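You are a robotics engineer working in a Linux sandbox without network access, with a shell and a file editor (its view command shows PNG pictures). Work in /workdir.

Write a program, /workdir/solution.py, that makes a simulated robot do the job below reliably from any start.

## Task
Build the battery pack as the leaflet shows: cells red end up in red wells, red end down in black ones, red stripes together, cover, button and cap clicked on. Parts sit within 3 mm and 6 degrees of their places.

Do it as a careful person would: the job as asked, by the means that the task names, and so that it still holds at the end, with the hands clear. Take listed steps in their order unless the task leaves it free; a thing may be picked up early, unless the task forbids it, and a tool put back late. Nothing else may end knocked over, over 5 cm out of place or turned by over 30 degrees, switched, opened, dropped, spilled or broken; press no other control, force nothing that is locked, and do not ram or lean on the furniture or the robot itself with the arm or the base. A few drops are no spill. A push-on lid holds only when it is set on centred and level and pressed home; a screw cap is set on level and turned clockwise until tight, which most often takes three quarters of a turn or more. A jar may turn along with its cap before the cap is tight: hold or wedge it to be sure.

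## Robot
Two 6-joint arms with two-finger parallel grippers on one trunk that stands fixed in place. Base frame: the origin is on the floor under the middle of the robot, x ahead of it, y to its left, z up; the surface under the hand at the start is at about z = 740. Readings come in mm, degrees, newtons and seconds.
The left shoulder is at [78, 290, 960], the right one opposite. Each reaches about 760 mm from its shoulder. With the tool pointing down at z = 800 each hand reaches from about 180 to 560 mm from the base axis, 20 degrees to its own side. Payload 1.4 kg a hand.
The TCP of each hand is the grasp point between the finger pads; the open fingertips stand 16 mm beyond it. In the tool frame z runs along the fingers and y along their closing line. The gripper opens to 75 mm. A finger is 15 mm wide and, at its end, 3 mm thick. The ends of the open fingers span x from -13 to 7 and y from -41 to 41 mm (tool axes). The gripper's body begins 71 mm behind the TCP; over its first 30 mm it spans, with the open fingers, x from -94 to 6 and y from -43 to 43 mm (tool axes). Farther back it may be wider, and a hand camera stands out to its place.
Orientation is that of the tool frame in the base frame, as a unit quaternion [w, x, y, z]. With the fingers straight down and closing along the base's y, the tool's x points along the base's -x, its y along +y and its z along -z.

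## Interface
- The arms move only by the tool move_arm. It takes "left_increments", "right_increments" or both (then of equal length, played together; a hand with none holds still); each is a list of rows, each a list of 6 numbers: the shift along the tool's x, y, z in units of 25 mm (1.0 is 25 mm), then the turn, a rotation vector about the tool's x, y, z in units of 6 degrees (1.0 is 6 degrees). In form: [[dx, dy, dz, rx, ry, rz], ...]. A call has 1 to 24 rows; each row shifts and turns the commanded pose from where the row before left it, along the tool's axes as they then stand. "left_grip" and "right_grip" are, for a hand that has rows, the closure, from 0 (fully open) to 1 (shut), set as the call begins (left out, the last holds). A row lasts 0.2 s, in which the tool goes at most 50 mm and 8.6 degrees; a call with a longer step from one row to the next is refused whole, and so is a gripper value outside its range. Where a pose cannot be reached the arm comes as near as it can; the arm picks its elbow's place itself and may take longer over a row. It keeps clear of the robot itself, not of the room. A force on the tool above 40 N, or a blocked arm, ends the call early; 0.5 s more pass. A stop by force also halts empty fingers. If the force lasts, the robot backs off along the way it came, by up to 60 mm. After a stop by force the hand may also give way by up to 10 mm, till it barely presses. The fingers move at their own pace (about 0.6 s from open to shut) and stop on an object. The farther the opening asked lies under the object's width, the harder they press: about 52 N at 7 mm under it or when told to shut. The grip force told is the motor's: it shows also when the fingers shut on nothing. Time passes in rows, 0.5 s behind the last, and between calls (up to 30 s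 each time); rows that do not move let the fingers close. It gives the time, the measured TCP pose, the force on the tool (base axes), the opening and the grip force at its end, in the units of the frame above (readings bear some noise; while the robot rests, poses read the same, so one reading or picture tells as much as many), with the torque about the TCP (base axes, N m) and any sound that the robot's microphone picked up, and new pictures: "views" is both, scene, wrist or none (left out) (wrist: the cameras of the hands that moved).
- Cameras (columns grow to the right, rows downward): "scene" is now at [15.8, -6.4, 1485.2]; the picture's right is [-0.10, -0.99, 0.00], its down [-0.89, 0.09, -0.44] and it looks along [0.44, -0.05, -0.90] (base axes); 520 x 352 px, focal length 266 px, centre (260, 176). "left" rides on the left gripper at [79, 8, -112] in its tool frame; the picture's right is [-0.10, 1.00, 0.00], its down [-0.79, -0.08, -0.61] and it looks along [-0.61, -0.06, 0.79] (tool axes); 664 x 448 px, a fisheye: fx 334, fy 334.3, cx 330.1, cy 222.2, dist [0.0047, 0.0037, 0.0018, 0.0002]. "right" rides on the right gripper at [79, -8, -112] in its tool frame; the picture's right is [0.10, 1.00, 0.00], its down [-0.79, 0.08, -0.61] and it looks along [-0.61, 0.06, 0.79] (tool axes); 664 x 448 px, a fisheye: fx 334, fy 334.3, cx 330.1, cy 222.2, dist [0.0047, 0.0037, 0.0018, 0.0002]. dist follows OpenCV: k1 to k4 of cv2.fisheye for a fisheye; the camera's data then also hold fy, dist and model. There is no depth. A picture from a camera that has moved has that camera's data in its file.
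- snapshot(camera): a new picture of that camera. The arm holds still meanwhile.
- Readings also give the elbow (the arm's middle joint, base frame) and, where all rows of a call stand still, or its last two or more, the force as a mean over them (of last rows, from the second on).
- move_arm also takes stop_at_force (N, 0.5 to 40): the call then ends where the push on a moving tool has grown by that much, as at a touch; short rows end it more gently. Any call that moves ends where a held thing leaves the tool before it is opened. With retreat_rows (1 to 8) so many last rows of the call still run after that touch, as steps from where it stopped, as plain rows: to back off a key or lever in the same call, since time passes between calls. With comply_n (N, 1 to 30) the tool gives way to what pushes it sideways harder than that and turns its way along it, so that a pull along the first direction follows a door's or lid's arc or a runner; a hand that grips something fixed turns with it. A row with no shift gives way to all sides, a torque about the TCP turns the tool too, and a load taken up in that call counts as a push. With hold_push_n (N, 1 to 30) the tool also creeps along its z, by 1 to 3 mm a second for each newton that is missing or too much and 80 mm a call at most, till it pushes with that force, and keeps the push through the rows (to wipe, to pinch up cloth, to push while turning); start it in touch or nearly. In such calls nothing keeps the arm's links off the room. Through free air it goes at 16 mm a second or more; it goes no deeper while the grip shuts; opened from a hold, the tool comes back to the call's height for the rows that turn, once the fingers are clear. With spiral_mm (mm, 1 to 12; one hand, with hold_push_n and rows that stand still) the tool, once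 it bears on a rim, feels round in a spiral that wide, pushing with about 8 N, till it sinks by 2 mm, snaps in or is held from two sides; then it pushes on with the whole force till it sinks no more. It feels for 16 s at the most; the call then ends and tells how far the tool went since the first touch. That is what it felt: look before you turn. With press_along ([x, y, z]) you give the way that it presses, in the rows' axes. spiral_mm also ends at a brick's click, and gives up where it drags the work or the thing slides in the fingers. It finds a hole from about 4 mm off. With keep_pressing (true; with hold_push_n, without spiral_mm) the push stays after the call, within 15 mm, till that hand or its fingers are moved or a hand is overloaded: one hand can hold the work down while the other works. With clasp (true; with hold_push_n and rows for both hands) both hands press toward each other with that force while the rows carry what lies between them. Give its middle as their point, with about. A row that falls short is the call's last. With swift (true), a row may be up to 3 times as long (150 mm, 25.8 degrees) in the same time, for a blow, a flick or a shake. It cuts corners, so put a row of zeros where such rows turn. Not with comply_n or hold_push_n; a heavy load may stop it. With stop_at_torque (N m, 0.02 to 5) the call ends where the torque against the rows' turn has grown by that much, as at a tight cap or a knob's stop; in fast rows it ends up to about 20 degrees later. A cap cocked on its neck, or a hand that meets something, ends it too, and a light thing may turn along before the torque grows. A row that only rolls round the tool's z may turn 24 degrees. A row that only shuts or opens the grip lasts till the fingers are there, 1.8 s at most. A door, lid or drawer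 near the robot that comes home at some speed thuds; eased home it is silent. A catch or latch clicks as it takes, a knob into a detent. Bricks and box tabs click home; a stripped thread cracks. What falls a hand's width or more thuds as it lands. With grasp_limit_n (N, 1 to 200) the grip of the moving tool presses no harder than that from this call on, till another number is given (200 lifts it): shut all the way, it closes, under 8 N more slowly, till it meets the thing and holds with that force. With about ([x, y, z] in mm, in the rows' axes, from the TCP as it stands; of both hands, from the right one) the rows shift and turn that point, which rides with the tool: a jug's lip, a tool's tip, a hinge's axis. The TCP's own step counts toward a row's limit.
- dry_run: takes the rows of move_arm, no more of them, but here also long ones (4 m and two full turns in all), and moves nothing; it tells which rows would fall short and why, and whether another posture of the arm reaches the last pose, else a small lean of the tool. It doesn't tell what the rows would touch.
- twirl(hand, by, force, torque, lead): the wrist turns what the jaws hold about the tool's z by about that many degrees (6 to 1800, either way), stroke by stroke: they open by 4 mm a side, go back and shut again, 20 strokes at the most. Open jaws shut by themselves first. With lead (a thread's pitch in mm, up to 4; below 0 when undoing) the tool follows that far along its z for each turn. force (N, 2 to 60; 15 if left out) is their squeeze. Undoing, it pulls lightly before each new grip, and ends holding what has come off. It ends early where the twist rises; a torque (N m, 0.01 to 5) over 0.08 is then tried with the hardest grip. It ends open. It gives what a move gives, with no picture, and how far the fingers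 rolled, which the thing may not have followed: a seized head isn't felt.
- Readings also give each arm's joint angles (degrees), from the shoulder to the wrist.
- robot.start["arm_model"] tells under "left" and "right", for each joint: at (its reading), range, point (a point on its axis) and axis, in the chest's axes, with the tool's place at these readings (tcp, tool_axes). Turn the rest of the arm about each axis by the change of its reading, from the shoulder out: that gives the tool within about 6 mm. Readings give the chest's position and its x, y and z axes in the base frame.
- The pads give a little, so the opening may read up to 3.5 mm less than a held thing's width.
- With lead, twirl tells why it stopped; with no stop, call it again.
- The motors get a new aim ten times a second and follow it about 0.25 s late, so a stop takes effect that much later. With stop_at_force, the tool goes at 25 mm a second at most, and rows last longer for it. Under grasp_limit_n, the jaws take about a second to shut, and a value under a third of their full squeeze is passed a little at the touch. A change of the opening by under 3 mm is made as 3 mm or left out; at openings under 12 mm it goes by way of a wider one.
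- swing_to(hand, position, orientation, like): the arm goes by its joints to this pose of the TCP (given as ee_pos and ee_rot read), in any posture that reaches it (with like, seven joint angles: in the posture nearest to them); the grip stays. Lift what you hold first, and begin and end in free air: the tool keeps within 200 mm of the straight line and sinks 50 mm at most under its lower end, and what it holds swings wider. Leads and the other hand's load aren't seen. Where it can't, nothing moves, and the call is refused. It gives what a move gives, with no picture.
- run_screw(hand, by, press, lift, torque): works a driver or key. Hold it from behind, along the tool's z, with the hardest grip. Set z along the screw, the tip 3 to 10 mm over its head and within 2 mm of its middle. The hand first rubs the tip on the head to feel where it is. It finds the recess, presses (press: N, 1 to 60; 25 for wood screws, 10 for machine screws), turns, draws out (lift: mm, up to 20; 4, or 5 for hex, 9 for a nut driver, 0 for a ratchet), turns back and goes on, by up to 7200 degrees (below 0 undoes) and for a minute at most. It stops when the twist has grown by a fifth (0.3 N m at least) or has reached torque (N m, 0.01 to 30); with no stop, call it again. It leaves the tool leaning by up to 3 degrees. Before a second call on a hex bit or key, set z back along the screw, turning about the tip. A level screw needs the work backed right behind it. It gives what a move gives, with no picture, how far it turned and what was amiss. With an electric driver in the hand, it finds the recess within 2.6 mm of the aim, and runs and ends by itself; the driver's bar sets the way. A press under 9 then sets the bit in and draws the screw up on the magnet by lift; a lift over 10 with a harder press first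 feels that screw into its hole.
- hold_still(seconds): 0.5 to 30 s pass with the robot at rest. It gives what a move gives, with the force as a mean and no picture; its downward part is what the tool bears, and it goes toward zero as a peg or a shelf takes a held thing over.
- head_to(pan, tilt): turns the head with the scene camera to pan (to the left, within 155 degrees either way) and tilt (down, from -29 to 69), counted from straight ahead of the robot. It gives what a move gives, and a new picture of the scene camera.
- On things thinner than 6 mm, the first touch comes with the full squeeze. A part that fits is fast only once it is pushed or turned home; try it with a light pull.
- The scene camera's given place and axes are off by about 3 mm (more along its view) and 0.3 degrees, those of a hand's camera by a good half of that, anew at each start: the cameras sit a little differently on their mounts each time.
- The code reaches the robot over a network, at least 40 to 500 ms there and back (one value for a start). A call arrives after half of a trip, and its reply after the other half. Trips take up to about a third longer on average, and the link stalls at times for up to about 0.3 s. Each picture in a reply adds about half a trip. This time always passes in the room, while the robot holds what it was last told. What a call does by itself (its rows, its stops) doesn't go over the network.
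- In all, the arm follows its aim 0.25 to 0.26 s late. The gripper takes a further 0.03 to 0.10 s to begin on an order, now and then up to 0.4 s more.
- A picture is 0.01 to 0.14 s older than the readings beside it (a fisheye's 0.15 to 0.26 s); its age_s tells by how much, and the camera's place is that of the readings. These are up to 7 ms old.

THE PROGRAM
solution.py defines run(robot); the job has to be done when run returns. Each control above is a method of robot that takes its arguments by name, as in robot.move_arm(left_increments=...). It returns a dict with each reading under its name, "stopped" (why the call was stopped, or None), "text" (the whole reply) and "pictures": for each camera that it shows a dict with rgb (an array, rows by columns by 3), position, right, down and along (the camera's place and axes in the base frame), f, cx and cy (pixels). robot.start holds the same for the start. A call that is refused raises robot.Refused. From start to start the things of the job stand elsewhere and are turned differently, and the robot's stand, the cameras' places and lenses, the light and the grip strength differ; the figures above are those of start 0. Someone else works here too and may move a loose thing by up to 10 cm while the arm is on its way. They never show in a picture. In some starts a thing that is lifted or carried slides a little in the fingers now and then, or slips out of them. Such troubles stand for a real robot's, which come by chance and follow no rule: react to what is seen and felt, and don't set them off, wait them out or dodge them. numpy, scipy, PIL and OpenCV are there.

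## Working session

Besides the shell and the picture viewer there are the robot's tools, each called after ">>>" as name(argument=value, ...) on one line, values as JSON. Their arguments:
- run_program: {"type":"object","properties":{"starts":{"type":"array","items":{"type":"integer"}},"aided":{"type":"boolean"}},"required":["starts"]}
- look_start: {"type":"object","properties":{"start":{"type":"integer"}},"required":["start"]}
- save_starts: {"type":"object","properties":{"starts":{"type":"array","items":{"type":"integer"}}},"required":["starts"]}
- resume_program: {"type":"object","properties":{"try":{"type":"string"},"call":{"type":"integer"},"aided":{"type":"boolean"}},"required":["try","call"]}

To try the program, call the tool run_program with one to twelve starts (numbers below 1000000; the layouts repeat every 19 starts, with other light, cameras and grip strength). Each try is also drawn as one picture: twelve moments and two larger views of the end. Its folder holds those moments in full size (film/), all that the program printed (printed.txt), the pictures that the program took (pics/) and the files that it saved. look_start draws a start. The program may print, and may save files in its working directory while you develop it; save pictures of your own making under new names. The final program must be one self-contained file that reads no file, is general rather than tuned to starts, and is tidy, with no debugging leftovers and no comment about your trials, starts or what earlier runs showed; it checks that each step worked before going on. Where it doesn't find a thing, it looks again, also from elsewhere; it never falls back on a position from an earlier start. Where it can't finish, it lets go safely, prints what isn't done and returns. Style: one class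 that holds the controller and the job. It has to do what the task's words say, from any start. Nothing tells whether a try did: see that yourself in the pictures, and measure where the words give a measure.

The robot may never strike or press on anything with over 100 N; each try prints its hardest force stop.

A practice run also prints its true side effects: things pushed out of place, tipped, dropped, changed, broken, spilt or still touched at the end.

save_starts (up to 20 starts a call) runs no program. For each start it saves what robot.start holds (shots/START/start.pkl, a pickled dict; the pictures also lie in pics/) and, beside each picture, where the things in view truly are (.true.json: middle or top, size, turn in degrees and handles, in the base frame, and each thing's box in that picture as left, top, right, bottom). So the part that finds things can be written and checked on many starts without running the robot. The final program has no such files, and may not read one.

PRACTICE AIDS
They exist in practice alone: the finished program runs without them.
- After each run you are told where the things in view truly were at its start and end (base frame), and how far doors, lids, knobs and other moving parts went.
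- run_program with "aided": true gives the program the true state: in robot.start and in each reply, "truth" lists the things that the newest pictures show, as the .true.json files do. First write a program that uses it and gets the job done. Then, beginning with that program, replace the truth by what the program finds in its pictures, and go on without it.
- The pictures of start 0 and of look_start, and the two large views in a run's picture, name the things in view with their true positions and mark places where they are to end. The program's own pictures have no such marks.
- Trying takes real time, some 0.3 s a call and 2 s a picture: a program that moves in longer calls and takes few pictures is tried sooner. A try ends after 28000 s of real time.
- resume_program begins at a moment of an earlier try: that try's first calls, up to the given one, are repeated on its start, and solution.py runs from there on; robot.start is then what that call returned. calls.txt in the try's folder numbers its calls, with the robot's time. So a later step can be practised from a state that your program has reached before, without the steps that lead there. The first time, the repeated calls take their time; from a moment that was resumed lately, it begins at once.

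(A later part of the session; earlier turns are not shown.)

```bash
cd /workdir && cat src/f_find.py; cat off.py
```

```text
# ---------------------------------------------------------------- finding things

def find_bench(view, board_z):
    """The bench's frame, which lies in the nest, from a picture of the head camera."""
    pixel = 4.0
    xs, ys = np.arange(-50, 950, pixel), np.arange(-850, 850, pixel)
    plane = np.stack([*np.meshgrid(xs, ys, indexing="ij"), np.full((len(xs), len(ys)), board_z)], -1)

    def detail(image):
        image = np.log(image.astype(np.float32) + 20)
        return np.tanh(4 * (cv2.GaussianBlur(image, (0, 0), 1) - cv2.GaussianBlur(image, (0, 0), 6)))

    seen = detail(sample(smoothed(view, 0.6), project(view, plane)))
    around = np.stack([*np.meshgrid(np.arange(-260, 261, pixel), np.arange(-460, 461, pixel), indexing="ij")], -1)
    rays = unit(np.c_[around.reshape(-1, 2), np.full(around[..., 0].size, -3000.0)])
    fits = []
    for yaw in range(-105, -74, 5):
        things = [thing(shape, turn("z", yaw)) for shape in (GROUND, BENCH, TRAY)]
        drawn = detail(cast(things, 3000 * UP, rays).colour.reshape(*around.shape[:2], 3))
        _, score, _, (column, row) = cv2.minMaxLoc(cv2.matchTemplate(seen, drawn, cv2.TM_CCOEFF_NORMED))
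        fits.append((score, shift(xs[row] + 260, ys[column] + 460, board_z) @ turn("z", yaw)))
    T = max(fits, key=lambda fit: fit[0])[1]
    return fit_things([thing(BENCH, T), thing(TRAY, T)], [view], [thing(GROUND, T)], spread(8, 8, 3, 0.01, 0.01, 2), True)


def find_leaflet(view, bench):
    """The leaflet stands on the table behind the board."""
    fits = [fit_things([thing(LEAFLET, bench @ shift(x, 185, -BOARD_HEIGHT + 4) @ turn("z", 90))], [view],
                       [thing(GROUND, bench)], spread(20, 25, 1, 0.5, 0.5, 5), True) for x in range(-120, 121, 60)]
    return max(fits, key=lambda fit: fit.support)


def find_camera(view, marks, others, cov):
    """A camera's pose from things whose poses are known; while the arm is little known, the search starts from many guesses."""
    doubt = np.sqrt(np.trace(cov[3:, 3:]))
    if doubt < 1.5:
        fit = fit_camera(view, marks, others, cov, doubt > 0.6)
        if fit.support > 0.68:
            return fit
        wider = fit_camera(view, marks, others, cov + spread(2, 2, 2, 0.5, 0.5, 0.5), True, (8, 5, 3))
        return wider if wider.support > fit.support + 0.05 else fit
    guess, fits = view.pose, []
    for twist in np.random.default_rng(0).multivariate_normal(np.zeros(6), cov, 40) * (np.arange(40) > 0)[:, None]:
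        fits.append(fit_camera(from_elsewhere(view, moved(guess, twist)), marks, others, cov, True, (8, 5, 3)))
        if len(fits) > 2 and max(fit.support for fit in fits) > 0.75:
            break
    return max(fits, key=lambda fit: fit.support)


def balance(view, things):
    """Sets a view's gain so that the board, or else the table, shows its usual colour."""
    height, width = view.rgb.shape[:2]
    pixels = np.stack(np.meshgrid(np.arange(8, width, 16), np.arange(8, height, 16)), -1).reshape(-1, 2)
    pixels = pixels[in_picture(view, pixels)]
    hit = cast([*things, *view.blockers], view.pose[:3, 3], rays_through(view, pixels))
    for colour in (BOARD, TABLE):
        on_it = pixels[(abs(hit.colour - colour) < 1).all(1) & (hit.depth < 900)]
        if len(on_it) > 25:
            seen = np.percentile(view.rgb[on_it[:, 1], on_it[:, 0]], 60, axis=0)
            view.gain = (np.array(colour) / np.maximum(seen, 10)).astype(np.float32)
            return


# ---------------------------------------------------------------- finding loose parts

UNLIKE = 5.0  # the most that a pixel can differ from a tone
TABLE_TOP = np.stack(np.meshgrid(np.arange(-530, 641, 5), np.arange(-230, 251, 5)), -1)  # in the bench's frame


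def tone(rgb):
    """A colour as two hues and a brightness, each in units of its usual scatter."""
    r, g, b = np.moveaxis(np.log(np.asarray(rgb, np.float32) + 12), -1, 0)
    return np.stack([(r - g) / 0.1, (g - b) / 0.15, g / 0.45], -1)


def mismatch(seen, expected, shiny=False):
    """How unlike two tones are, with allowance for glare."""
    change, to_white = seen - expected, tone((255, 255, 250)) - expected
    glare = np.clip((change * to_white).sum(-1) / (to_white ** 2).sum(-1), 0, np.where(shiny, np.float32(1), np.float32(0.3)))
    return np.minimum(0.5 * ((change - glare[..., None] * to_white) ** 2).sum(-1) + 2.5 * glare, UNLIKE)


def presence(part, view, others, rival=()):
    """The share of a part's pixels that look more like it than like a rival or what is behind; nan if too few can tell."""
    corners = project(view, np.vstack([apply(t.pose, t.model.corners) for t in (part, *rival)]))
    pixels = np.stack(np.meshgrid(*np.linspace(corners.min(0), corners.max(0), 45 if rival else 30).T), -1).reshape(-1, 2)
    pixels = pixels[in_picture(view, pixels)]
    rays, rest = rays_through(view, pixels), [*others, *view.blockers]
    there, gone = (cast([*some, *rest], view.pose[:3, 3], rays, len(rival)) for some in ([part], rival))
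    seen = tone(smoothed(view, 0.6)[tuple(pixels.round().astype(int).T[::-1])])
    unlike_it, unlike_behind = (mismatch(seen, tone(hit.colour), hit.shiny) for hit in (there, gone))
    may_glare = there.shiny & (unlike_behind <= unlike_it) & (unlike_it < 3.5)
    telling = (mismatch(tone(there.colour), tone(gone.colour)) > 1.2) & ~may_glare
    return np.mean((unlike_it < unlike_behind)[telling]) if telling.sum() > 60 else np.nan


def level_at(bench, points):
    """The height of the board or the table under points."""
    on_board = (abs(apply(inv(bench), points)[..., :2] - BOARD_MIDDLE) < np.divide(BOARD_SIZE, 2)).all(-1)
    return bench[2, 3] - BOARD_HEIGHT * ~on_board


def settled(poses, size, bench):
    """Level boxes of this size, let down onto the board, the table, or the board's edge."""
    local = apply(inv(bench), poses[:, :3, 3])[:, :2] - BOARD_MIDDLE
    beyond = (local - local.clip(-np.divide(BOARD_SIZE, 2), np.divide(BOARD_SIZE, 2))) @ bench[:3, :2].T
    half = abs(np.einsum("ni,nij->nj", unit(beyond), poses[:, :3, :3])) @ size / 2
    slope = np.where(length(beyond) < half, np.minimum(BOARD_HEIGHT / (length(beyond) + half + 1e-6), 0.6), 0)
    drop = level_at(bench, poses[:, :3, 3]) + half * slope + size[2] / 2 - poses[:, 2, 3]
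    return moved(poses, np.c_[drop[:, None] * UP, np.cross(UP, unit(beyond)) * np.degrees(np.arcsin(slope))[:, None]])


def unexplained(view, known):
    """A half-size picture: its tones, how ill the known things explain them, and how far off those things are."""
    seen = tone(smoothed(view, 0.8)[::2, ::2])
    pixels = np.stack(np.meshgrid(np.arange(0, view.rgb.shape[1], 4), np.arange(0, view.rgb.shape[0], 4)), -1)
    things = [*known, *view.blockers]
    hit = cast(things, view.pose[:3, 3], rays_through(view, pixels.reshape(-1, 2)))
    motley = np.array([t.model in (LEAFLET, SURROUNDINGS, STAND, TRUNK, PALM) for t in things] + [True])[hit.thing]
    maps = np.c_[tone(hit.colour), hit.shiny, motley, hit.depth.clip(0, 3000)].reshape(*pixels.shape[:2], 6)
    maps = np.pad(maps.repeat(2, 0).repeat(2, 1), ((2, 2), (2, 2), (0, 0)), "edge").astype(np.float32)
    height, width = seen.shape[:2]
    near = [maps[i:i + height, j:j + width] for i, j in ((2, 2), (1, 1), (1, 4), (4, 1), (4, 4))]
    misfit = np.min([np.minimum(mismatch(seen, m[..., :3], m[..., 3] > 0), UNLIKE - 4.2 * m[..., 4]) for m in near], 0)
    misfit = np.minimum(misfit, mismatch(seen, tone(TEAL)) + 1)
    depth = np.where(in_picture(view, np.indices((height, width)).transpose(1, 2, 0)[..., ::-1] * 2), near[0][..., 5], 0)
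    return Record(view=view, image=np.dstack([seen, misfit]).astype(np.float32), depth=depth.astype(np.float32))


def read_off(evidence, points):
    """The tone and the misfit at points, given in two axes, and whether each point is in sight."""
    pixels = project(evidence.view, points) / 2
    values = sample(evidence.image, pixels)
    return values[..., :3], values[..., 3], length(points - evidence.view.pose[:3, 3]) < sample(evidence.depth, pixels) + 7


def skin(shape, rest):
    """Points all over a part that rests this way round, with their outward directions and tones."""
    low, high = apply(rest, shape.corners).min(0), apply(rest, shape.corners).max(0)
    rest, size = pose(-(low + high) / 2) @ rest, high - low
    filled = Record(**{**vars(shape), "solids": [Record(**{**vars(s), "holes": ()}) for s in shape.solids]})
    step, columns = np.sqrt((size[0] * size[1] + 2 * size[2] * size[:2].sum()) / 150), []
    for normal in np.vstack([np.eye(3), -np.eye(3)[:2]]):
        counts = np.where(normal == 0, np.ceil(size / step), 1).astype(int)
        grid = (np.indices(counts).reshape(3, -1).T + 0.5) / counts * size - size / 2
        rays = unit(grid - 3000 * normal)
        outer, inner = (cast([thing(m, rest)], 3000 * normal, rays) for m in (filled, shape))
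        k = np.flatnonzero(inner.thing == 0)
        area = np.prod((size / counts)[normal == 0])
        columns.append((3000 * normal + rays[k] * outer.depth[k, None], np.tile(area * normal, (len(k), 1)),
                        tone(inner.colour[k]), inner.shiny[k]))
    points, normals, tones, shiny = (np.concatenate(c) for c in zip(*columns))
    alike, share, main = mismatch(tones[:, None], tones) < 0.7, length(normals) * (0.4 + (normals[:, 2] > 0)), []
    share /= share.sum()
    while (alike @ share).max() > 0.15:
        main.append((alike @ share).argmax())
        share[alike[main[-1]]] = 0
    return Record(rest=rest, size=size, points=points, normals=normals, tones=tones, shiny=shiny, main=main)


def colour_gain(surface, poses, evidences):
    """By how much a part at each of the poses would explain the pictures better, and the area of it in sight."""
    points, gain, area = apply(poses, surface.points), 0, 0
    for evidence in evidences:
        seen, misfit, in_sight = read_off(evidence, points)
        toward = unit(apply(inv(poses), evidence.view.pose[:3, 3]))
        weight = np.maximum(toward @ surface.normals.T, 0) * in_sight / len(evidences)
        gain += (weight * np.clip(misfit - mismatch(seen, surface.tones, surface.shiny), -3, 3)).sum(1)
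        area += weight.sum(1)
    return gain, area


def likely_spots(surfaces, evidences, bench, count, lifts):
    """Where on the table top, or at these heights over it, the pictures show a part's colours."""
    floor = apply(bench, np.dstack([TABLE_TOP, np.zeros(TABLE_TOP.shape[:2])]))
    floor[..., 2] = level_at(bench, floor)
    floors = floor + np.multiply.outer(lifts, UP)[:, None, None]
    scores = np.zeros(floors.shape[:3])
    for floor, score in zip(floors, scores):
        for surface in surfaces[::2]:
            points, total, weight = floor + UP * (surface.size[2] / 2 + surface.points[:, 2].mean()), 0, 0.3
            for evidence in evidences:
                seen, misfit, in_sight = read_off(evidence, points)
                share = in_sight * (300 / length(points - evidence.view.pose[:3, 3])).clip(0, 1) ** 4
                fit = np.min([mismatch(seen, surface.tones[k], surface.shiny[k]) for k in surface.main], 0)
                total, weight = total + share * np.clip(misfit - fit, -2, 3), weight + share
            score[:] = np.maximum(score, cv2.GaussianBlur(total / weight, (0, 0), surface.size[:2].min() / 20))
    spots = []
    while len(spots) < count and scores.max() > 0.25:
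        spots.append(floors[np.unravel_index(scores.argmax(), scores.shape)])
        scores[length(floors - spots[-1]) < max(17, 0.55 * surfaces[0].size[:2].max())] = 0
    return spots


def colour_guess(shape, surface, spot, evidences, bench, aloft):
    """The pose near a spot at which a part's colours best explain the pictures. Unless aloft, it starts out at rest."""
    rng, reach, count = np.random.default_rng(0), 0.2 * surface.size[:2].max(), 400 if aloft else 120
    best = pose(spot + UP * surface.size[2] / 2) @ turn("z", np.arange(0, 360, 15))
    first_rounds = zip((1, 0.7, 0.5, 0.3), aloft * np.array([3.5, 3, 2.2, 1.5]))
    for shrink, free in (*first_rounds, (0.3, 1), (0.2, 0.7), (0.13, 0.45), (0.08, 0.3), (0.05, 0.2)):
        twists = rng.standard_normal((count, 6)) * [reach * shrink, reach * shrink, 4 * free, 9 * free, 9 * free, 20 * shrink]
        poses = moved(best[np.arange(count) % len(best)], twists)
        poses[::4] = poses[::4] @ turn("z", 90 * rng.integers(1, 4, count // 4))
        if not free:
            poses = settled(pose(poses[:, :3, 3]) @ turn("z", heading(poses[:, :3, 0])), surface.size, bench)
        poses = np.vstack([poses, best[:3]]) if shrink < 1 else poses
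        gain, area = colour_gain(surface, poses, evidences)
        order = np.argsort(-gain * (0.97 + 0.03 * (poses[:, 2, 2] > 0.9999)))[:int(3 + 12 * shrink)]
        best = poses[order]
    return thing(shape, best[0] @ surface.rest, gain=gain[order[0]], area=area[order[0]], views=[e.view for e in evidences])


def nearest_evidence(evidences, point, count=5):
    """The pictures that show a point from nearest by."""
    around = point + np.array([[(0, 0, 0), (15, 0, 0), (-15, 0, 0), (0, 15, 0), (0, -15, 0)]])
    showing = [e for e in evidences if read_off(e, around)[2].mean() > 0.5]
    return sorted(showing, key=lambda e: length(e.view.pose[:3, 3] - point))[:count]


def overlap(a, b):
    """Whether two things would have to share room."""
    return any(distance_to(apply(s.pose, 0.7 * s.model.points[::3] + 0.3 * s.model.middle), [t], 5).min() < -1
               or length(apply(s.pose, s.model.middle) - apply(t.pose, t.model.middle)) < 12 for s, t in ((a, b), (b, a)))


def resting_pose(shape, T, views, known, bench):
    """A loose part's pose by its edges. It lies level on the board or the table unless they clearly say otherwise."""
    free = fit_things([thing(shape, T)], views, known, spread(3, 3, 3, 5, 5, 5), True, (4, 3))
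    middle, axes = apply(free.pose, shape.middle), np.vstack([free.pose[:3, :3].T, -free.pose[:3, :3].T])
    top = axes[axes[:, 2].argmax()]
    T = moved(free.pose @ pose(shape.middle), np.r_[0, 0, 0, unit(np.cross(top, UP)) * angle_between(top, UP)]) @ pose(-shape.middle)
    T[2, 3] += level_at(bench, middle) - apply(T, shape.corners)[:, 2].min()
    level = fit_things([thing(shape, T)], views, known, spread(2, 2, 0.4, 0.1, 0.1, 4), True, (4, 3))
    return level if level.support > free.support - 0.04 and angle_between(top, UP) < 8 or level.support > free.support else free


def is_sound(part, fit, things):
    """Whether a fit shows a part clearly, and in a pose in which it rests on the other things without sinking into them."""
    inner = 0.8 * part.model.points + 0.2 * part.model.middle
    gap, inner_gap = (distance_to(apply(part.pose, points), things, 10, False) for points in (part.model.points, inner))
    return fit.support > 0.56 and fit.count > 40 and gap.min() < 5 and np.mean(inner_gap < -1.5) < 0.08


def find_parts(wanted, views, known, bench, thorough=False):
    """Looks for parts all over the table top; if thorough, in odd poses and on top of other things, too.

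    wanted lists one model for each part.
    """
    evidences, guesses, found = [unexplained(view, known) for view in views], [], []

    def refine(guess):
        fit = max((resting_pose(guess.model, guess.pose @ T, guess.views[:4], known + found, bench)
                   for T in guess.model.lookalikes), key=lambda fit: fit.support)
        guess.pose, guess.gain = fit.pose, guess.gain * fit.support ** 3
        return is_sound(guess, fit, [*known, *found, thing(FIXTURES, bench)])

    for shape in {id(shape): shape for shape in wanted}.values():
        surfaces, some = [skin(shape, rest) for rest in shape.rests + shape.odd_rests * thorough], []
        for aloft in (False, True)[:1 + thorough]:
            lifts = np.arange(10, 115, 17) if aloft else np.zeros(1)
            for spot in likely_spots(surfaces, evidences, bench, sum(w is shape for w in wanted) + 4, lifts):
                near = nearest_evidence(evidences, spot + UP * shape.high[2] * 0.7)
                some += [colour_guess(shape, surface, spot, near, bench, aloft) for surface in surfaces if near]
        some = sorted((guess for guess in some if guess.gain > 0.4 * guess.area), key=lambda guess: -guess.gain)
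        guesses += list(filter(refine, some[:14])) if thorough else some
    for guess in sorted(guesses, key=lambda guess: -guess.gain):
        missing = sum(w is guess.model for w in wanted) - sum(t.model is guess.model for t in found)
        if missing and not any(overlap(guess, t) for t in found) and refine(guess):
            found.append(thing(guess.model, guess.pose))
    return found


def ribbing(button, view, others):
    """How strongly ribs show along the button's top, in percent of its brightness; nan unless the view looks across them."""
    face, across = button.pose @ shift(z=BUTTON.high[2]), np.arange(-7, 7.1, 0.25)
    points, eye = apply(face, np.stack(np.meshgrid(across, np.arange(-8.0, 9), 0), -1)[:, :, 0]), view.pose[:3, 3]
    hidden = cast([button, *others, *view.blockers], eye, unit(points[::4].reshape(-1, 3) - eye)).thing != 0
    clear = np.convolve(np.pad(hidden.reshape(-1, len(across)).any(0), 5, constant_values=True), np.ones(11), "valid") == 0
    pixels, toward = project(view, points), unit(apply(inv(face), eye))
    if toward[2] < 0.35 or abs(toward[0]) < 0.55 or clear.sum() < 26 or not in_picture(view, pixels).all():
        return np.nan
    profile = np.log(sample(view.rgb[..., :2].sum(-1, np.float32), pixels) + 20).mean(0)
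    phase = 2 * np.pi * across / RIB_PITCH
    terms = np.c_[np.sin(phase), np.cos(phase), np.vander(across, clear.sum() // 11)]
    return 100 * length(np.linalg.lstsq(terms[clear], profile[clear], rcond=None)[0][:2])


# off.py RUN_START:seat:n1,n2.. ... : replays a search and the plan after it; draws the find
from rv import *
def builder(r,k,ns):
    d,L=looks(r); S=state(r,k); S.pop('n'); b=PackBuilder.__new__(PackBuilder); vars(b).update(S)
    V=[get(d,L,n) for n in ns]; things=V[-1][1]; b.loose=things[len(b.furniture)+len(b.pack):]
    for t,u in zip(b.pack,things[len(b.furniture):]): t.pose=u.pose
    return b,[v for v,_ in V]
if __name__=='__main__':
    ims=[]
    for a in sys.argv[1:]:
        r,k,ns=a.split(':'); k=int(k); b,V=builder(r,k,[int(n) for n in ns.split(',')]); old=list(b.loose); t0=time.time(); b.search(V); st=SEATS[k]
        for t in b.loose:
            if t not in old:
                print(a,t.model.name,apply(t.pose,t.model.middle),'z axis',t.pose[:3,2]*100,'x',t.pose[:3,0]*100,'sup %.2f'%fit_things([t],V,b.things(t),UNMODELLED).support,'%.0fs'%(time.time()-t0))
                ims+=[overlay(v,[t],b.things(t),sc=2.5,size=(300,300),lab=a) for v in V[-2:]]
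        p,m=b.plan(st,Record(pose=shift(z=st.drop)@b.place_of(st),rise=st.rise-st.drop)); print('  plan',m and (m.hand,p.model.grasps.index(m.grasp),m.seats,round(m.cost,1)))
    if ims: tile(ims,4)
```

```bash
cd /workdir && cat src/a_geom.py src/b_solid.py src/c_parts.py
```

```text
"""Builds the battery pack of the leaflet with two arms and their hand cameras.

Every part is a small solid model. Pictures are matched to these models by colour and by edges, which gives
the true pose of the hand, of the part to take, of the part in the fingers and of the pack built so far.
A planner picks the hand, the grasp and any stops on the way for a new grip; after each placing a picture
tells whether the part sits. Lengths are in mm, angles in degrees, poses are 4 x 4 matrices in the base frame.
"""
import cv2
import numpy as np
from scipy.spatial import ConvexHull
from scipy.spatial.transform import Rotation


class Record:
    """A bundle of named values."""

    def __init__(self, **values):
        vars(self).update(values)


# ---------------------------------------------------------------- poses (single, or arrays of them)

UP = np.array([0.0, 0.0, 1.0])


def pose(position=(0, 0, 0), rotation=np.eye(3)):
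    T = np.zeros(np.broadcast_shapes(np.shape(position)[:-1], np.shape(rotation)[:-2]) + (4, 4))
    T[..., :3, :3], T[..., :3, 3], T[..., 3, 3] = rotation, position, 1
    return T


def shift(x=0.0, y=0.0, z=0.0):
    return pose(np.stack(np.broadcast_arrays(x, y, z), -1))


def turn(axis, angle):
    i, j = {"x": (1, 2), "y": (2, 0), "z": (0, 1)}[axis]
    T = pose(np.zeros(np.shape(angle) + (3,)))
    T[..., i, i] = T[..., j, j] = np.cos(np.radians(angle))
    T[..., j, i] = np.sin(np.radians(angle))
    T[..., i, j] = -T[..., j, i]
    return T


def inv(T):
    back = np.swapaxes(T[..., :3, :3], -1, -2)
    return pose(-(back @ T[..., :3, 3:])[..., 0], back)


def apply(T, points):
    points = np.asarray(points, float)
    return points @ np.swapaxes(T[..., :3, :3], -1, -2) + (T[..., None, :3, 3] if points.ndim > 1 else T[..., :3, 3])


def length(v):
    return np.linalg.norm(v, axis=-1)


def unit(v):
    return v / (length(v)[..., None] + 1e-12)


def angle_between(a, b):
    return np.degrees(np.arccos(np.clip((unit(a) * unit(b)).sum(-1), -1, 1)))


def heading(v):
    return np.degrees(np.arctan2(v[..., 1], v[..., 0]))


def moved(T, twist):
    """T shifted by a twist's first three numbers and turned about its own origin by the rest, in base axes."""
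    twist = np.asarray(twist, float)
    turned = Rotation.from_rotvec(np.radians(twist[..., 3:])).as_matrix() @ T[..., :3, :3]
    return pose(T[..., :3, 3] + twist[..., :3], turned)


def twist_between(A, B):
    """The twist that takes pose A to pose B."""
    turned = Rotation.from_matrix(B[..., :3, :3] @ np.swapaxes(A[..., :3, :3], -1, -2)).as_rotvec()
    return np.concatenate([B[..., :3, 3] - A[..., :3, 3], np.degrees(turned)], -1)


def line_between(A, B, step, turn_step=6.0):
    """Poses from just after A to B, evenly spaced."""
    twist = twist_between(A, B)
    count = int(np.ceil(max(length(twist[:3]) / step, length(twist[3:]) / turn_step, 1e-6)))
    return moved(A, np.outer(np.arange(1, count + 1) / count, twist))


def spread(*sigmas, axes=np.eye(4), lever=(0, 0, 0)):
    """The covariance of a twist whose sigmas are given along the axes of a pose, felt at the end of a lever."""
    both = np.kron(np.eye(2), axes[:3, :3])
    both[:3, 3:] = np.radians(np.cross(axes[:3, :3].T, lever).T)
    return both @ np.diag(np.square(np.array(sigmas, float))) @ both.T


# ---------------------------------------------------------------- solid models

SIDE_LIGHT = np.array([0.58, 0.54, 0.45])  # on an upright face, as a share of the light on a level one


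def rect(long, wide, radius=0.0, at=(0, 0)):
    """A rectangle's outline, anticlockwise, with rounded corners if a radius is given."""
    angles = np.radians([0, 22.5, 45, 67.5, 90] if radius else [0])
    return np.array([(at[0] + sx * (long / 2 - radius) + radius * np.cos(a + k * np.pi / 2),
                      at[1] + sy * (wide / 2 - radius) + radius * np.sin(a + k * np.pi / 2))
                     for k, (sx, sy) in enumerate([(1, 1), (-1, 1), (-1, -1), (1, -1)]) for a in angles])


def disc(diameter, at=(0, 0), sides=20):
    angles = np.arange(sides) * 2 * np.pi / sides
    return np.c_[np.cos(angles), np.sin(angles)] * diameter / (1 + np.cos(np.pi / sides)) + at


def loft(low, high, colour, holes=(), shiny=False):
    """The convex solid between two outlines of equally many points, less its convex holes."""
    n, corners = len(low), np.vstack([low, high])
    middle = corners.mean(0)
    low_next, high_next = np.roll(low, -1, 0), np.roll(high, -1, 0)
    normals = np.vstack([np.cross(high_next - low, high - low_next),
                         np.cross(low - middle, low_next - middle).sum(0),
                         np.cross(high - middle, high_next - middle).sum(0)])
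    on_face = np.vstack([low, low[0], high[0]])
    normals = unit(normals) * np.sign(((on_face - middle) * normals).sum(1))[:, None]
    side = np.arange(n)
    return Record(normals=normals, offsets=(corners @ normals.T).max(0), corners=corners, middle=middle,
                  radius=np.linalg.norm(corners - middle, axis=1).max(), colour=np.array(colour, float),
                  holes=holes, shiny=shiny, painted=False,
                  starts=np.vstack([low, high, low]), ends=np.vstack([low_next, high_next, high]),
                  faces=np.c_[np.r_[side, side, side], np.r_[[n] * n, [n + 1] * n, (side - 1) % n]])


def prism(outline, z0, z1, colour, holes=(), shiny=False, frame=np.eye(4)):
    low, high = (apply(frame, np.c_[outline, np.full(len(outline), z)]) for z in (z0, z1))
    return loft(low, high, colour, holes, shiny)


def patch(outline, z, colour, shiny=False, frame=np.eye(4)):
    """A mark painted on a face."""
    mark = prism(outline, z - 0.05, z + 0.05, colour, shiny=shiny, frame=frame)
    top = slice(len(outline), 2 * len(outline))
    mark.starts, mark.ends, mark.faces, mark.painted = mark.starts[top], mark.ends[top], mark.faces[top], True
    return mark


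def side_patches(outline, half_width, colour):
    """The same mark on both long sides; the outline is given in x and z."""
    return [patch(outline * [1, s], half_width, colour, frame=turn("x", 90 * s)) for s in (1, -1)]


def model(solids, step=2.0, **facts):
    """A rigid thing made of solids, with points strung along all their edges."""
    columns = []
    for solid in solids:
        for piece in (solid, *solid.holes):
            along = piece.ends - piece.starts
            counts = np.ceil(np.linalg.norm(along, axis=1) / step - 0.377).astype(int)
            edge = np.repeat(np.arange(len(counts)), counts)
            share = np.concatenate([(np.arange(n) + 0.5) / max(n, 1) for n in counts])
            columns.append((piece.starts[edge] + along[edge] * share[:, None], unit(along)[edge],
                            piece.normals[piece.faces[edge]], np.full(len(edge), piece is not solid)))
    points, tangents, normals, hollow = (np.concatenate(c) for c in zip(*columns))
    corners = np.vstack([s.corners for s in solids])
    low, high = corners.min(0), corners.max(0)
    return Record(solids=solids, points=points, tangents=tangents, normals=normals, hollow=hollow,
                  corners=corners, low=low, high=high, middle=(low + high) / 2,
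                  radius=np.linalg.norm(high - low) / 2, **facts)


def near_ray(origin, rays, middle, radius):
    way = middle - origin
    reach = way @ way - radius ** 2
    return np.flatnonzero(rays @ way > np.sqrt(reach)) if reach > 0 else np.arange(len(rays))


def crossing(solid, origin, rays):
    """Where rays enter and leave a convex solid, and by which faces."""
    slope = rays @ solid.normals.T
    slope[slope == 0] = 1e-12
    t = (solid.offsets - solid.normals @ origin) / slope
    entering, leaving = np.where(slope < 0, t, -np.inf), np.where(slope > 0, t, np.inf)
    face_in, face_out, rows = entering.argmax(1), leaving.argmin(1), np.arange(len(rays))
    return entering[rows, face_in], leaving[rows, face_out], face_in, face_out


def cast(things, origin, rays, favoured=0):
    """What the rays meet first: its distance, index among the things, shaded colour and shine.

    The first so many things are favoured: they show even where they sink a little into the others.
    """
    n = len(rays)
    hit = Record(depth=np.full(n, np.inf), thing=np.full(n, -1), colour=np.full((n, 3), 90.0),
                 shiny=np.zeros(n, bool))
    for index, thing in enumerate(things):
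        near = near_ray(origin, rays, apply(thing.pose, thing.model.middle), thing.model.radius)
        if not len(near):
            continue
        start, local = apply(inv(thing.pose), origin), rays[near] @ thing.pose[:3, :3]
        slack = 4.0 * (index >= favoured) * (hit.thing >= 0) * (hit.thing < favoured)
        for solid in thing.model.solids:
            k = near_ray(start, local, solid.middle, solid.radius)
            if not len(k):
                continue
            t, end, face, _ = crossing(solid, start, local[k])
            keep = (t < end) & (t > 0) & (t < hit.depth[near[k]])
            k, t, end = k[keep], t[keep], end[keep]
            normal, colour = solid.normals[face[keep]], np.tile(solid.colour, (len(k), 1))
            for hole in solid.holes:
                h = near_ray(start, local[k], hole.middle, hole.radius)
                t0, t1, _, face = crossing(hole, start, local[k[h]])
                inside = (t0 <= t[h] + 0.5) & (t[h] < t1) & (t0 < t1)
                h = h[inside]
                t[h], normal[h], colour[h] = t1[inside], -hole.normals[face[inside]], hole.colour
            keep = (t < end) & (t < hit.depth[near[k]] - slack[near[k]])
            k = near[k[keep]]
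            sky = np.clip(normal[keep] @ thing.pose[2, :3], -0.3, 1)[:, None]
            hit.depth[k], hit.thing[k], hit.shiny[k] = t[keep], index, solid.shiny
            hit.colour[k] = colour[keep] * (sky + (1 - sky) * SIDE_LIGHT)
    return hit


# ---------------------------------------------------------------- the things on the bench
# A part's frame has its origin in the middle of its foot and x along the pack, with the red end at -x.

BOARD, TABLE, OAK, PAPER = (215, 195, 150), (118, 93, 68), (186, 146, 95), (225, 218, 200)
SLATE, BLACK, WHITE, WELL, DARK = (80, 85, 92), (57, 57, 56), (232, 228, 208), (122, 108, 104), (20, 20, 20)
RED, GREEN, LACQUER, STRIPE, TEAL = (215, 78, 64), (100, 150, 93), (62, 132, 77), (225, 92, 78), (50, 90, 90)
COPPER, YELLOW, ORANGE, STEEL, LABEL = (155, 88, 44), (215, 175, 45), (238, 128, 50), (175, 175, 175), (200, 175, 115)
TAB = (130, 55, 30)

BOARD_SIZE, BOARD_MIDDLE, BOARD_HEIGHT = (800, 290), (0, -30), 12
RACK_HOLES = [(-240 + 50 * i, -75 + 27 * j) for i in range(-2, 3) for j in (-1, 1)]
PITCH = 21.5
WELLS = [(PITCH * i, PITCH * j / 2, i % 2 == 0) for j in (1, -1) for i in range(2, -3, -1)]  # x, y, whether it is red
PINS = ((-32.2, -21), (52.5, 21))
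POCKETS = ((-43, 16.1), (-10.75, 37.5), (32.25, 37.5))  # x of each bus bar, and its length

GROUND = model([prism(rect(1200, 785, at=(60, 162)), -50, -BOARD_HEIGHT, TABLE)], step=1000)
BENCH = model([prism(rect(*BOARD_SIZE, at=BOARD_MIDDLE), -BOARD_HEIGHT, 0, BOARD),
               prism(rect(140.3, 76.1, 10.6), 0, 6.8, OAK, [prism(rect(122, 57.8, 3), 0.2, 6.81, DARK)]),
               prism(rect(236, 88, at=(-240, -75)), 0, 17.8, OAK,
                     [prism(disc(19.8, at, 12), 0.5, 17.81, (100, 75, 45)) for at in RACK_HOLES])], step=5)
FIXTURES = model([*BENCH.solids[1:], prism(rect(112, 49, at=(165, -115)), 0, 9, OAK)], step=1000)
LEAFLET = model([prism(rect(297, 420, at=(148.5, 0)), -3, 0, PAPER, frame=turn("y", -60))], step=8)
SURROUNDINGS = model([prism(rect(100, 2000, at=(720, 0)), -50, 900, STEEL),  # the walls to the right and behind
                      prism(rect(2000, 100, at=(0, 610)), -50, 900, STEEL),
                      loft(np.c_[disc(216, (542, 138), 10), np.full(10, -12)],  # a heap of cloth
                           np.c_[disc(130, (545, 135), 10), np.full(10, 120)], TEAL)], step=1000)
STAND = model([prism(rect(3000, 3000), -50, -BOARD_HEIGHT - 0.5, STEEL)], step=1000)
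FLOORS = (GROUND, BENCH, STAND)
TRUNK = model([prism(rect(400, 860, at=(-40, 0)), 845, 860, BLACK),  # the robot's shelf and the feet of its arms, in the base frame
               *(prism(disc(90, (60, y), 8), 860, 1000, BLACK) for y in (-300, 300))], step=1000)
TRAY = model([prism(rect(119.5, 55.2, 3.8), 0, 14.2, SLATE, [prism(rect(112.1, 47.7, 2), 3.3, 14.21, SLATE)]),
              *side_patches(rect(12.3, 9.4, at=(-49.8, 9.5)), 27.6, RED)])
CRADLE = model([prism(rect(112.3, 48.1, 4), 0, 24.6, WHITE,
                      [prism(disc(18.3, (x, y)), 3, 24.61, WELL) for x, y, _ in WELLS]),
                *(mark for x, _, red in WELLS[:5]
                  for mark in side_patches(rect(16, 8.5, at=(x, 20.2)), 24.05, RED if red else BLACK))])
CELL = model([prism(disc(18), 0, 58, GREEN), prism(disc(18), 58, 65, RED), patch(disc(7.2, sides=12), 65, STEEL, True),
              patch(disc(14, sides=12), 0, STEEL, True, turn("x", 180))], step=1.3)
CARRIER = model([prism(rect(112, 47.6, 3.3), 0, 10.7, BLACK),
                 prism(rect(107, 42.3), 10.7, 13.3, BLACK,
                       [prism(rect(size + 2.8, 39.3, at=(x, 0)), 10.6, 13.31, BLACK) for x, size in POCKETS]),
                 patch(rect(2, 35.6, at=(-55, 0)), 13.3, RED), *side_patches(rect(12.3, 10.6, at=(-46, 5.4)), 23.8, RED),
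                 *(patch(disc(8.5, (x, y), 12), 10.7, STEEL) for x, y, _ in WELLS),
                 *(prism(disc(5.2, (x, s * y), 8), 10.7, 24.7, BLACK) for x, y in PINS for s in (-1, 1)),
                 *(prism(disc(3, at, 6), 24.7, 28.7, BLACK) for at in PINS)])
NARROW_BAR, WIDE_BAR = (model([prism(rect(size, 36.4), 0, 0.6, COPPER, shiny=True),
                               prism(rect(13.7, 1.2), 0.6, 12.6, TAB, shiny=True)], step=1.3) for size in (16.1, 37.5))
CIRCUIT = model([prism(rect(111.8, 48.9), 0, 1.2, LACQUER, [prism(disc(3.8, at, 10), -0.01, 1.21, DARK) for at in PINS], True),
                 prism(rect(25.3, 25.4, at=(-11, 0)), 1.2, 17.4, BLACK), patch(rect(10.2, 38.3, at=(-48.8, 0)), 1.2, STRIPE),
                 *(patch(rect(20.2, 1.8, at=(-11, y)), 17.4, LABEL) for y in (-9, -3, 3, 9)),
                 *(prism(rect(a, b, at=(x, y)), 1.2, 1.7, BLACK) for a, b, x, y in (
                     (6, 12, -35, 4), (10, 10, 16, 8), (8, 6, 16, -10), (8, 6, 32, -9), (12, 4, 34, 9), (4, 14, 45, 0)))])
COVER = model([prism(rect(120.1, 57, 4), 0, 79, SLATE, [prism(rect(116, 53), -0.01, 79.01, DARK)]),
               prism(rect(120, 56.8), 79, 81, SLATE, [prism(rect(29, 29, at=(-11, 0)), 78.99, 81.01, DARK)]),
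               *(prism(rect(77.4, 5.8, at=(-17.1, y)), 81, 85.6, BLACK) for y in (-23, 23)),
               prism(rect(21.6, 30.9, 3, (42.4, 0)), 81, 86, BLACK, [prism(rect(17.1, 24.7, 1, (42.4, 0)), 80.9, 86.01, BLACK)]),
               *side_patches(rect(12.3, 78.2, at=(-50.1, 39.1)), 28.5, RED),
               *side_patches(rect(62, 15.3, at=(8, 41.6)), 28.5, LABEL)])
CAP = model([prism(rect(34, 34, 3.3), 0, 12.7, YELLOW)], step=1.3)
BUTTON = model([prism(rect(16.1, 23.9, 2.2), 0, 15.5, ORANGE)], step=1.0)
RIB_PITCH = 4.0  # three low ribs run along the button's top

# The hand, in the tool frame. A finger's sections: z, front and back in x, thickness.
FINGER_SECTIONS = ((15.1, 6.2, -5.9, 2.7), (-11.4, 6.1, -25.8, 7.5), (-50.5, 6.2, -48.1, 23.6), (-66, 6.2, -56, 23.6))


def finger(side):
    cuts = [np.array([(front, 0, z), (front, side * thick, z), (back, side * thick, z), (back, 0, z)])
            for z, front, back, thick in FINGER_SECTIONS]
    return model([loft(a, b, BLACK) for a, b in zip(cuts, cuts[1:])], step=1.0)


FINGERS = {side: finger(side) for side in (-1, 1)}
PALM = model([prism(rect(110, 140, at=(-44, 0)), -130, -61, BLACK)], step=100)


def thing(shape, T, **facts):
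    return Record(model=shape, pose=T, **facts)


def hand_things(tool, opening):
    return [thing(FINGERS[s], tool @ shift(y=s * opening / 2)) for s in (-1, 1)] + [thing(PALM, tool)]
```

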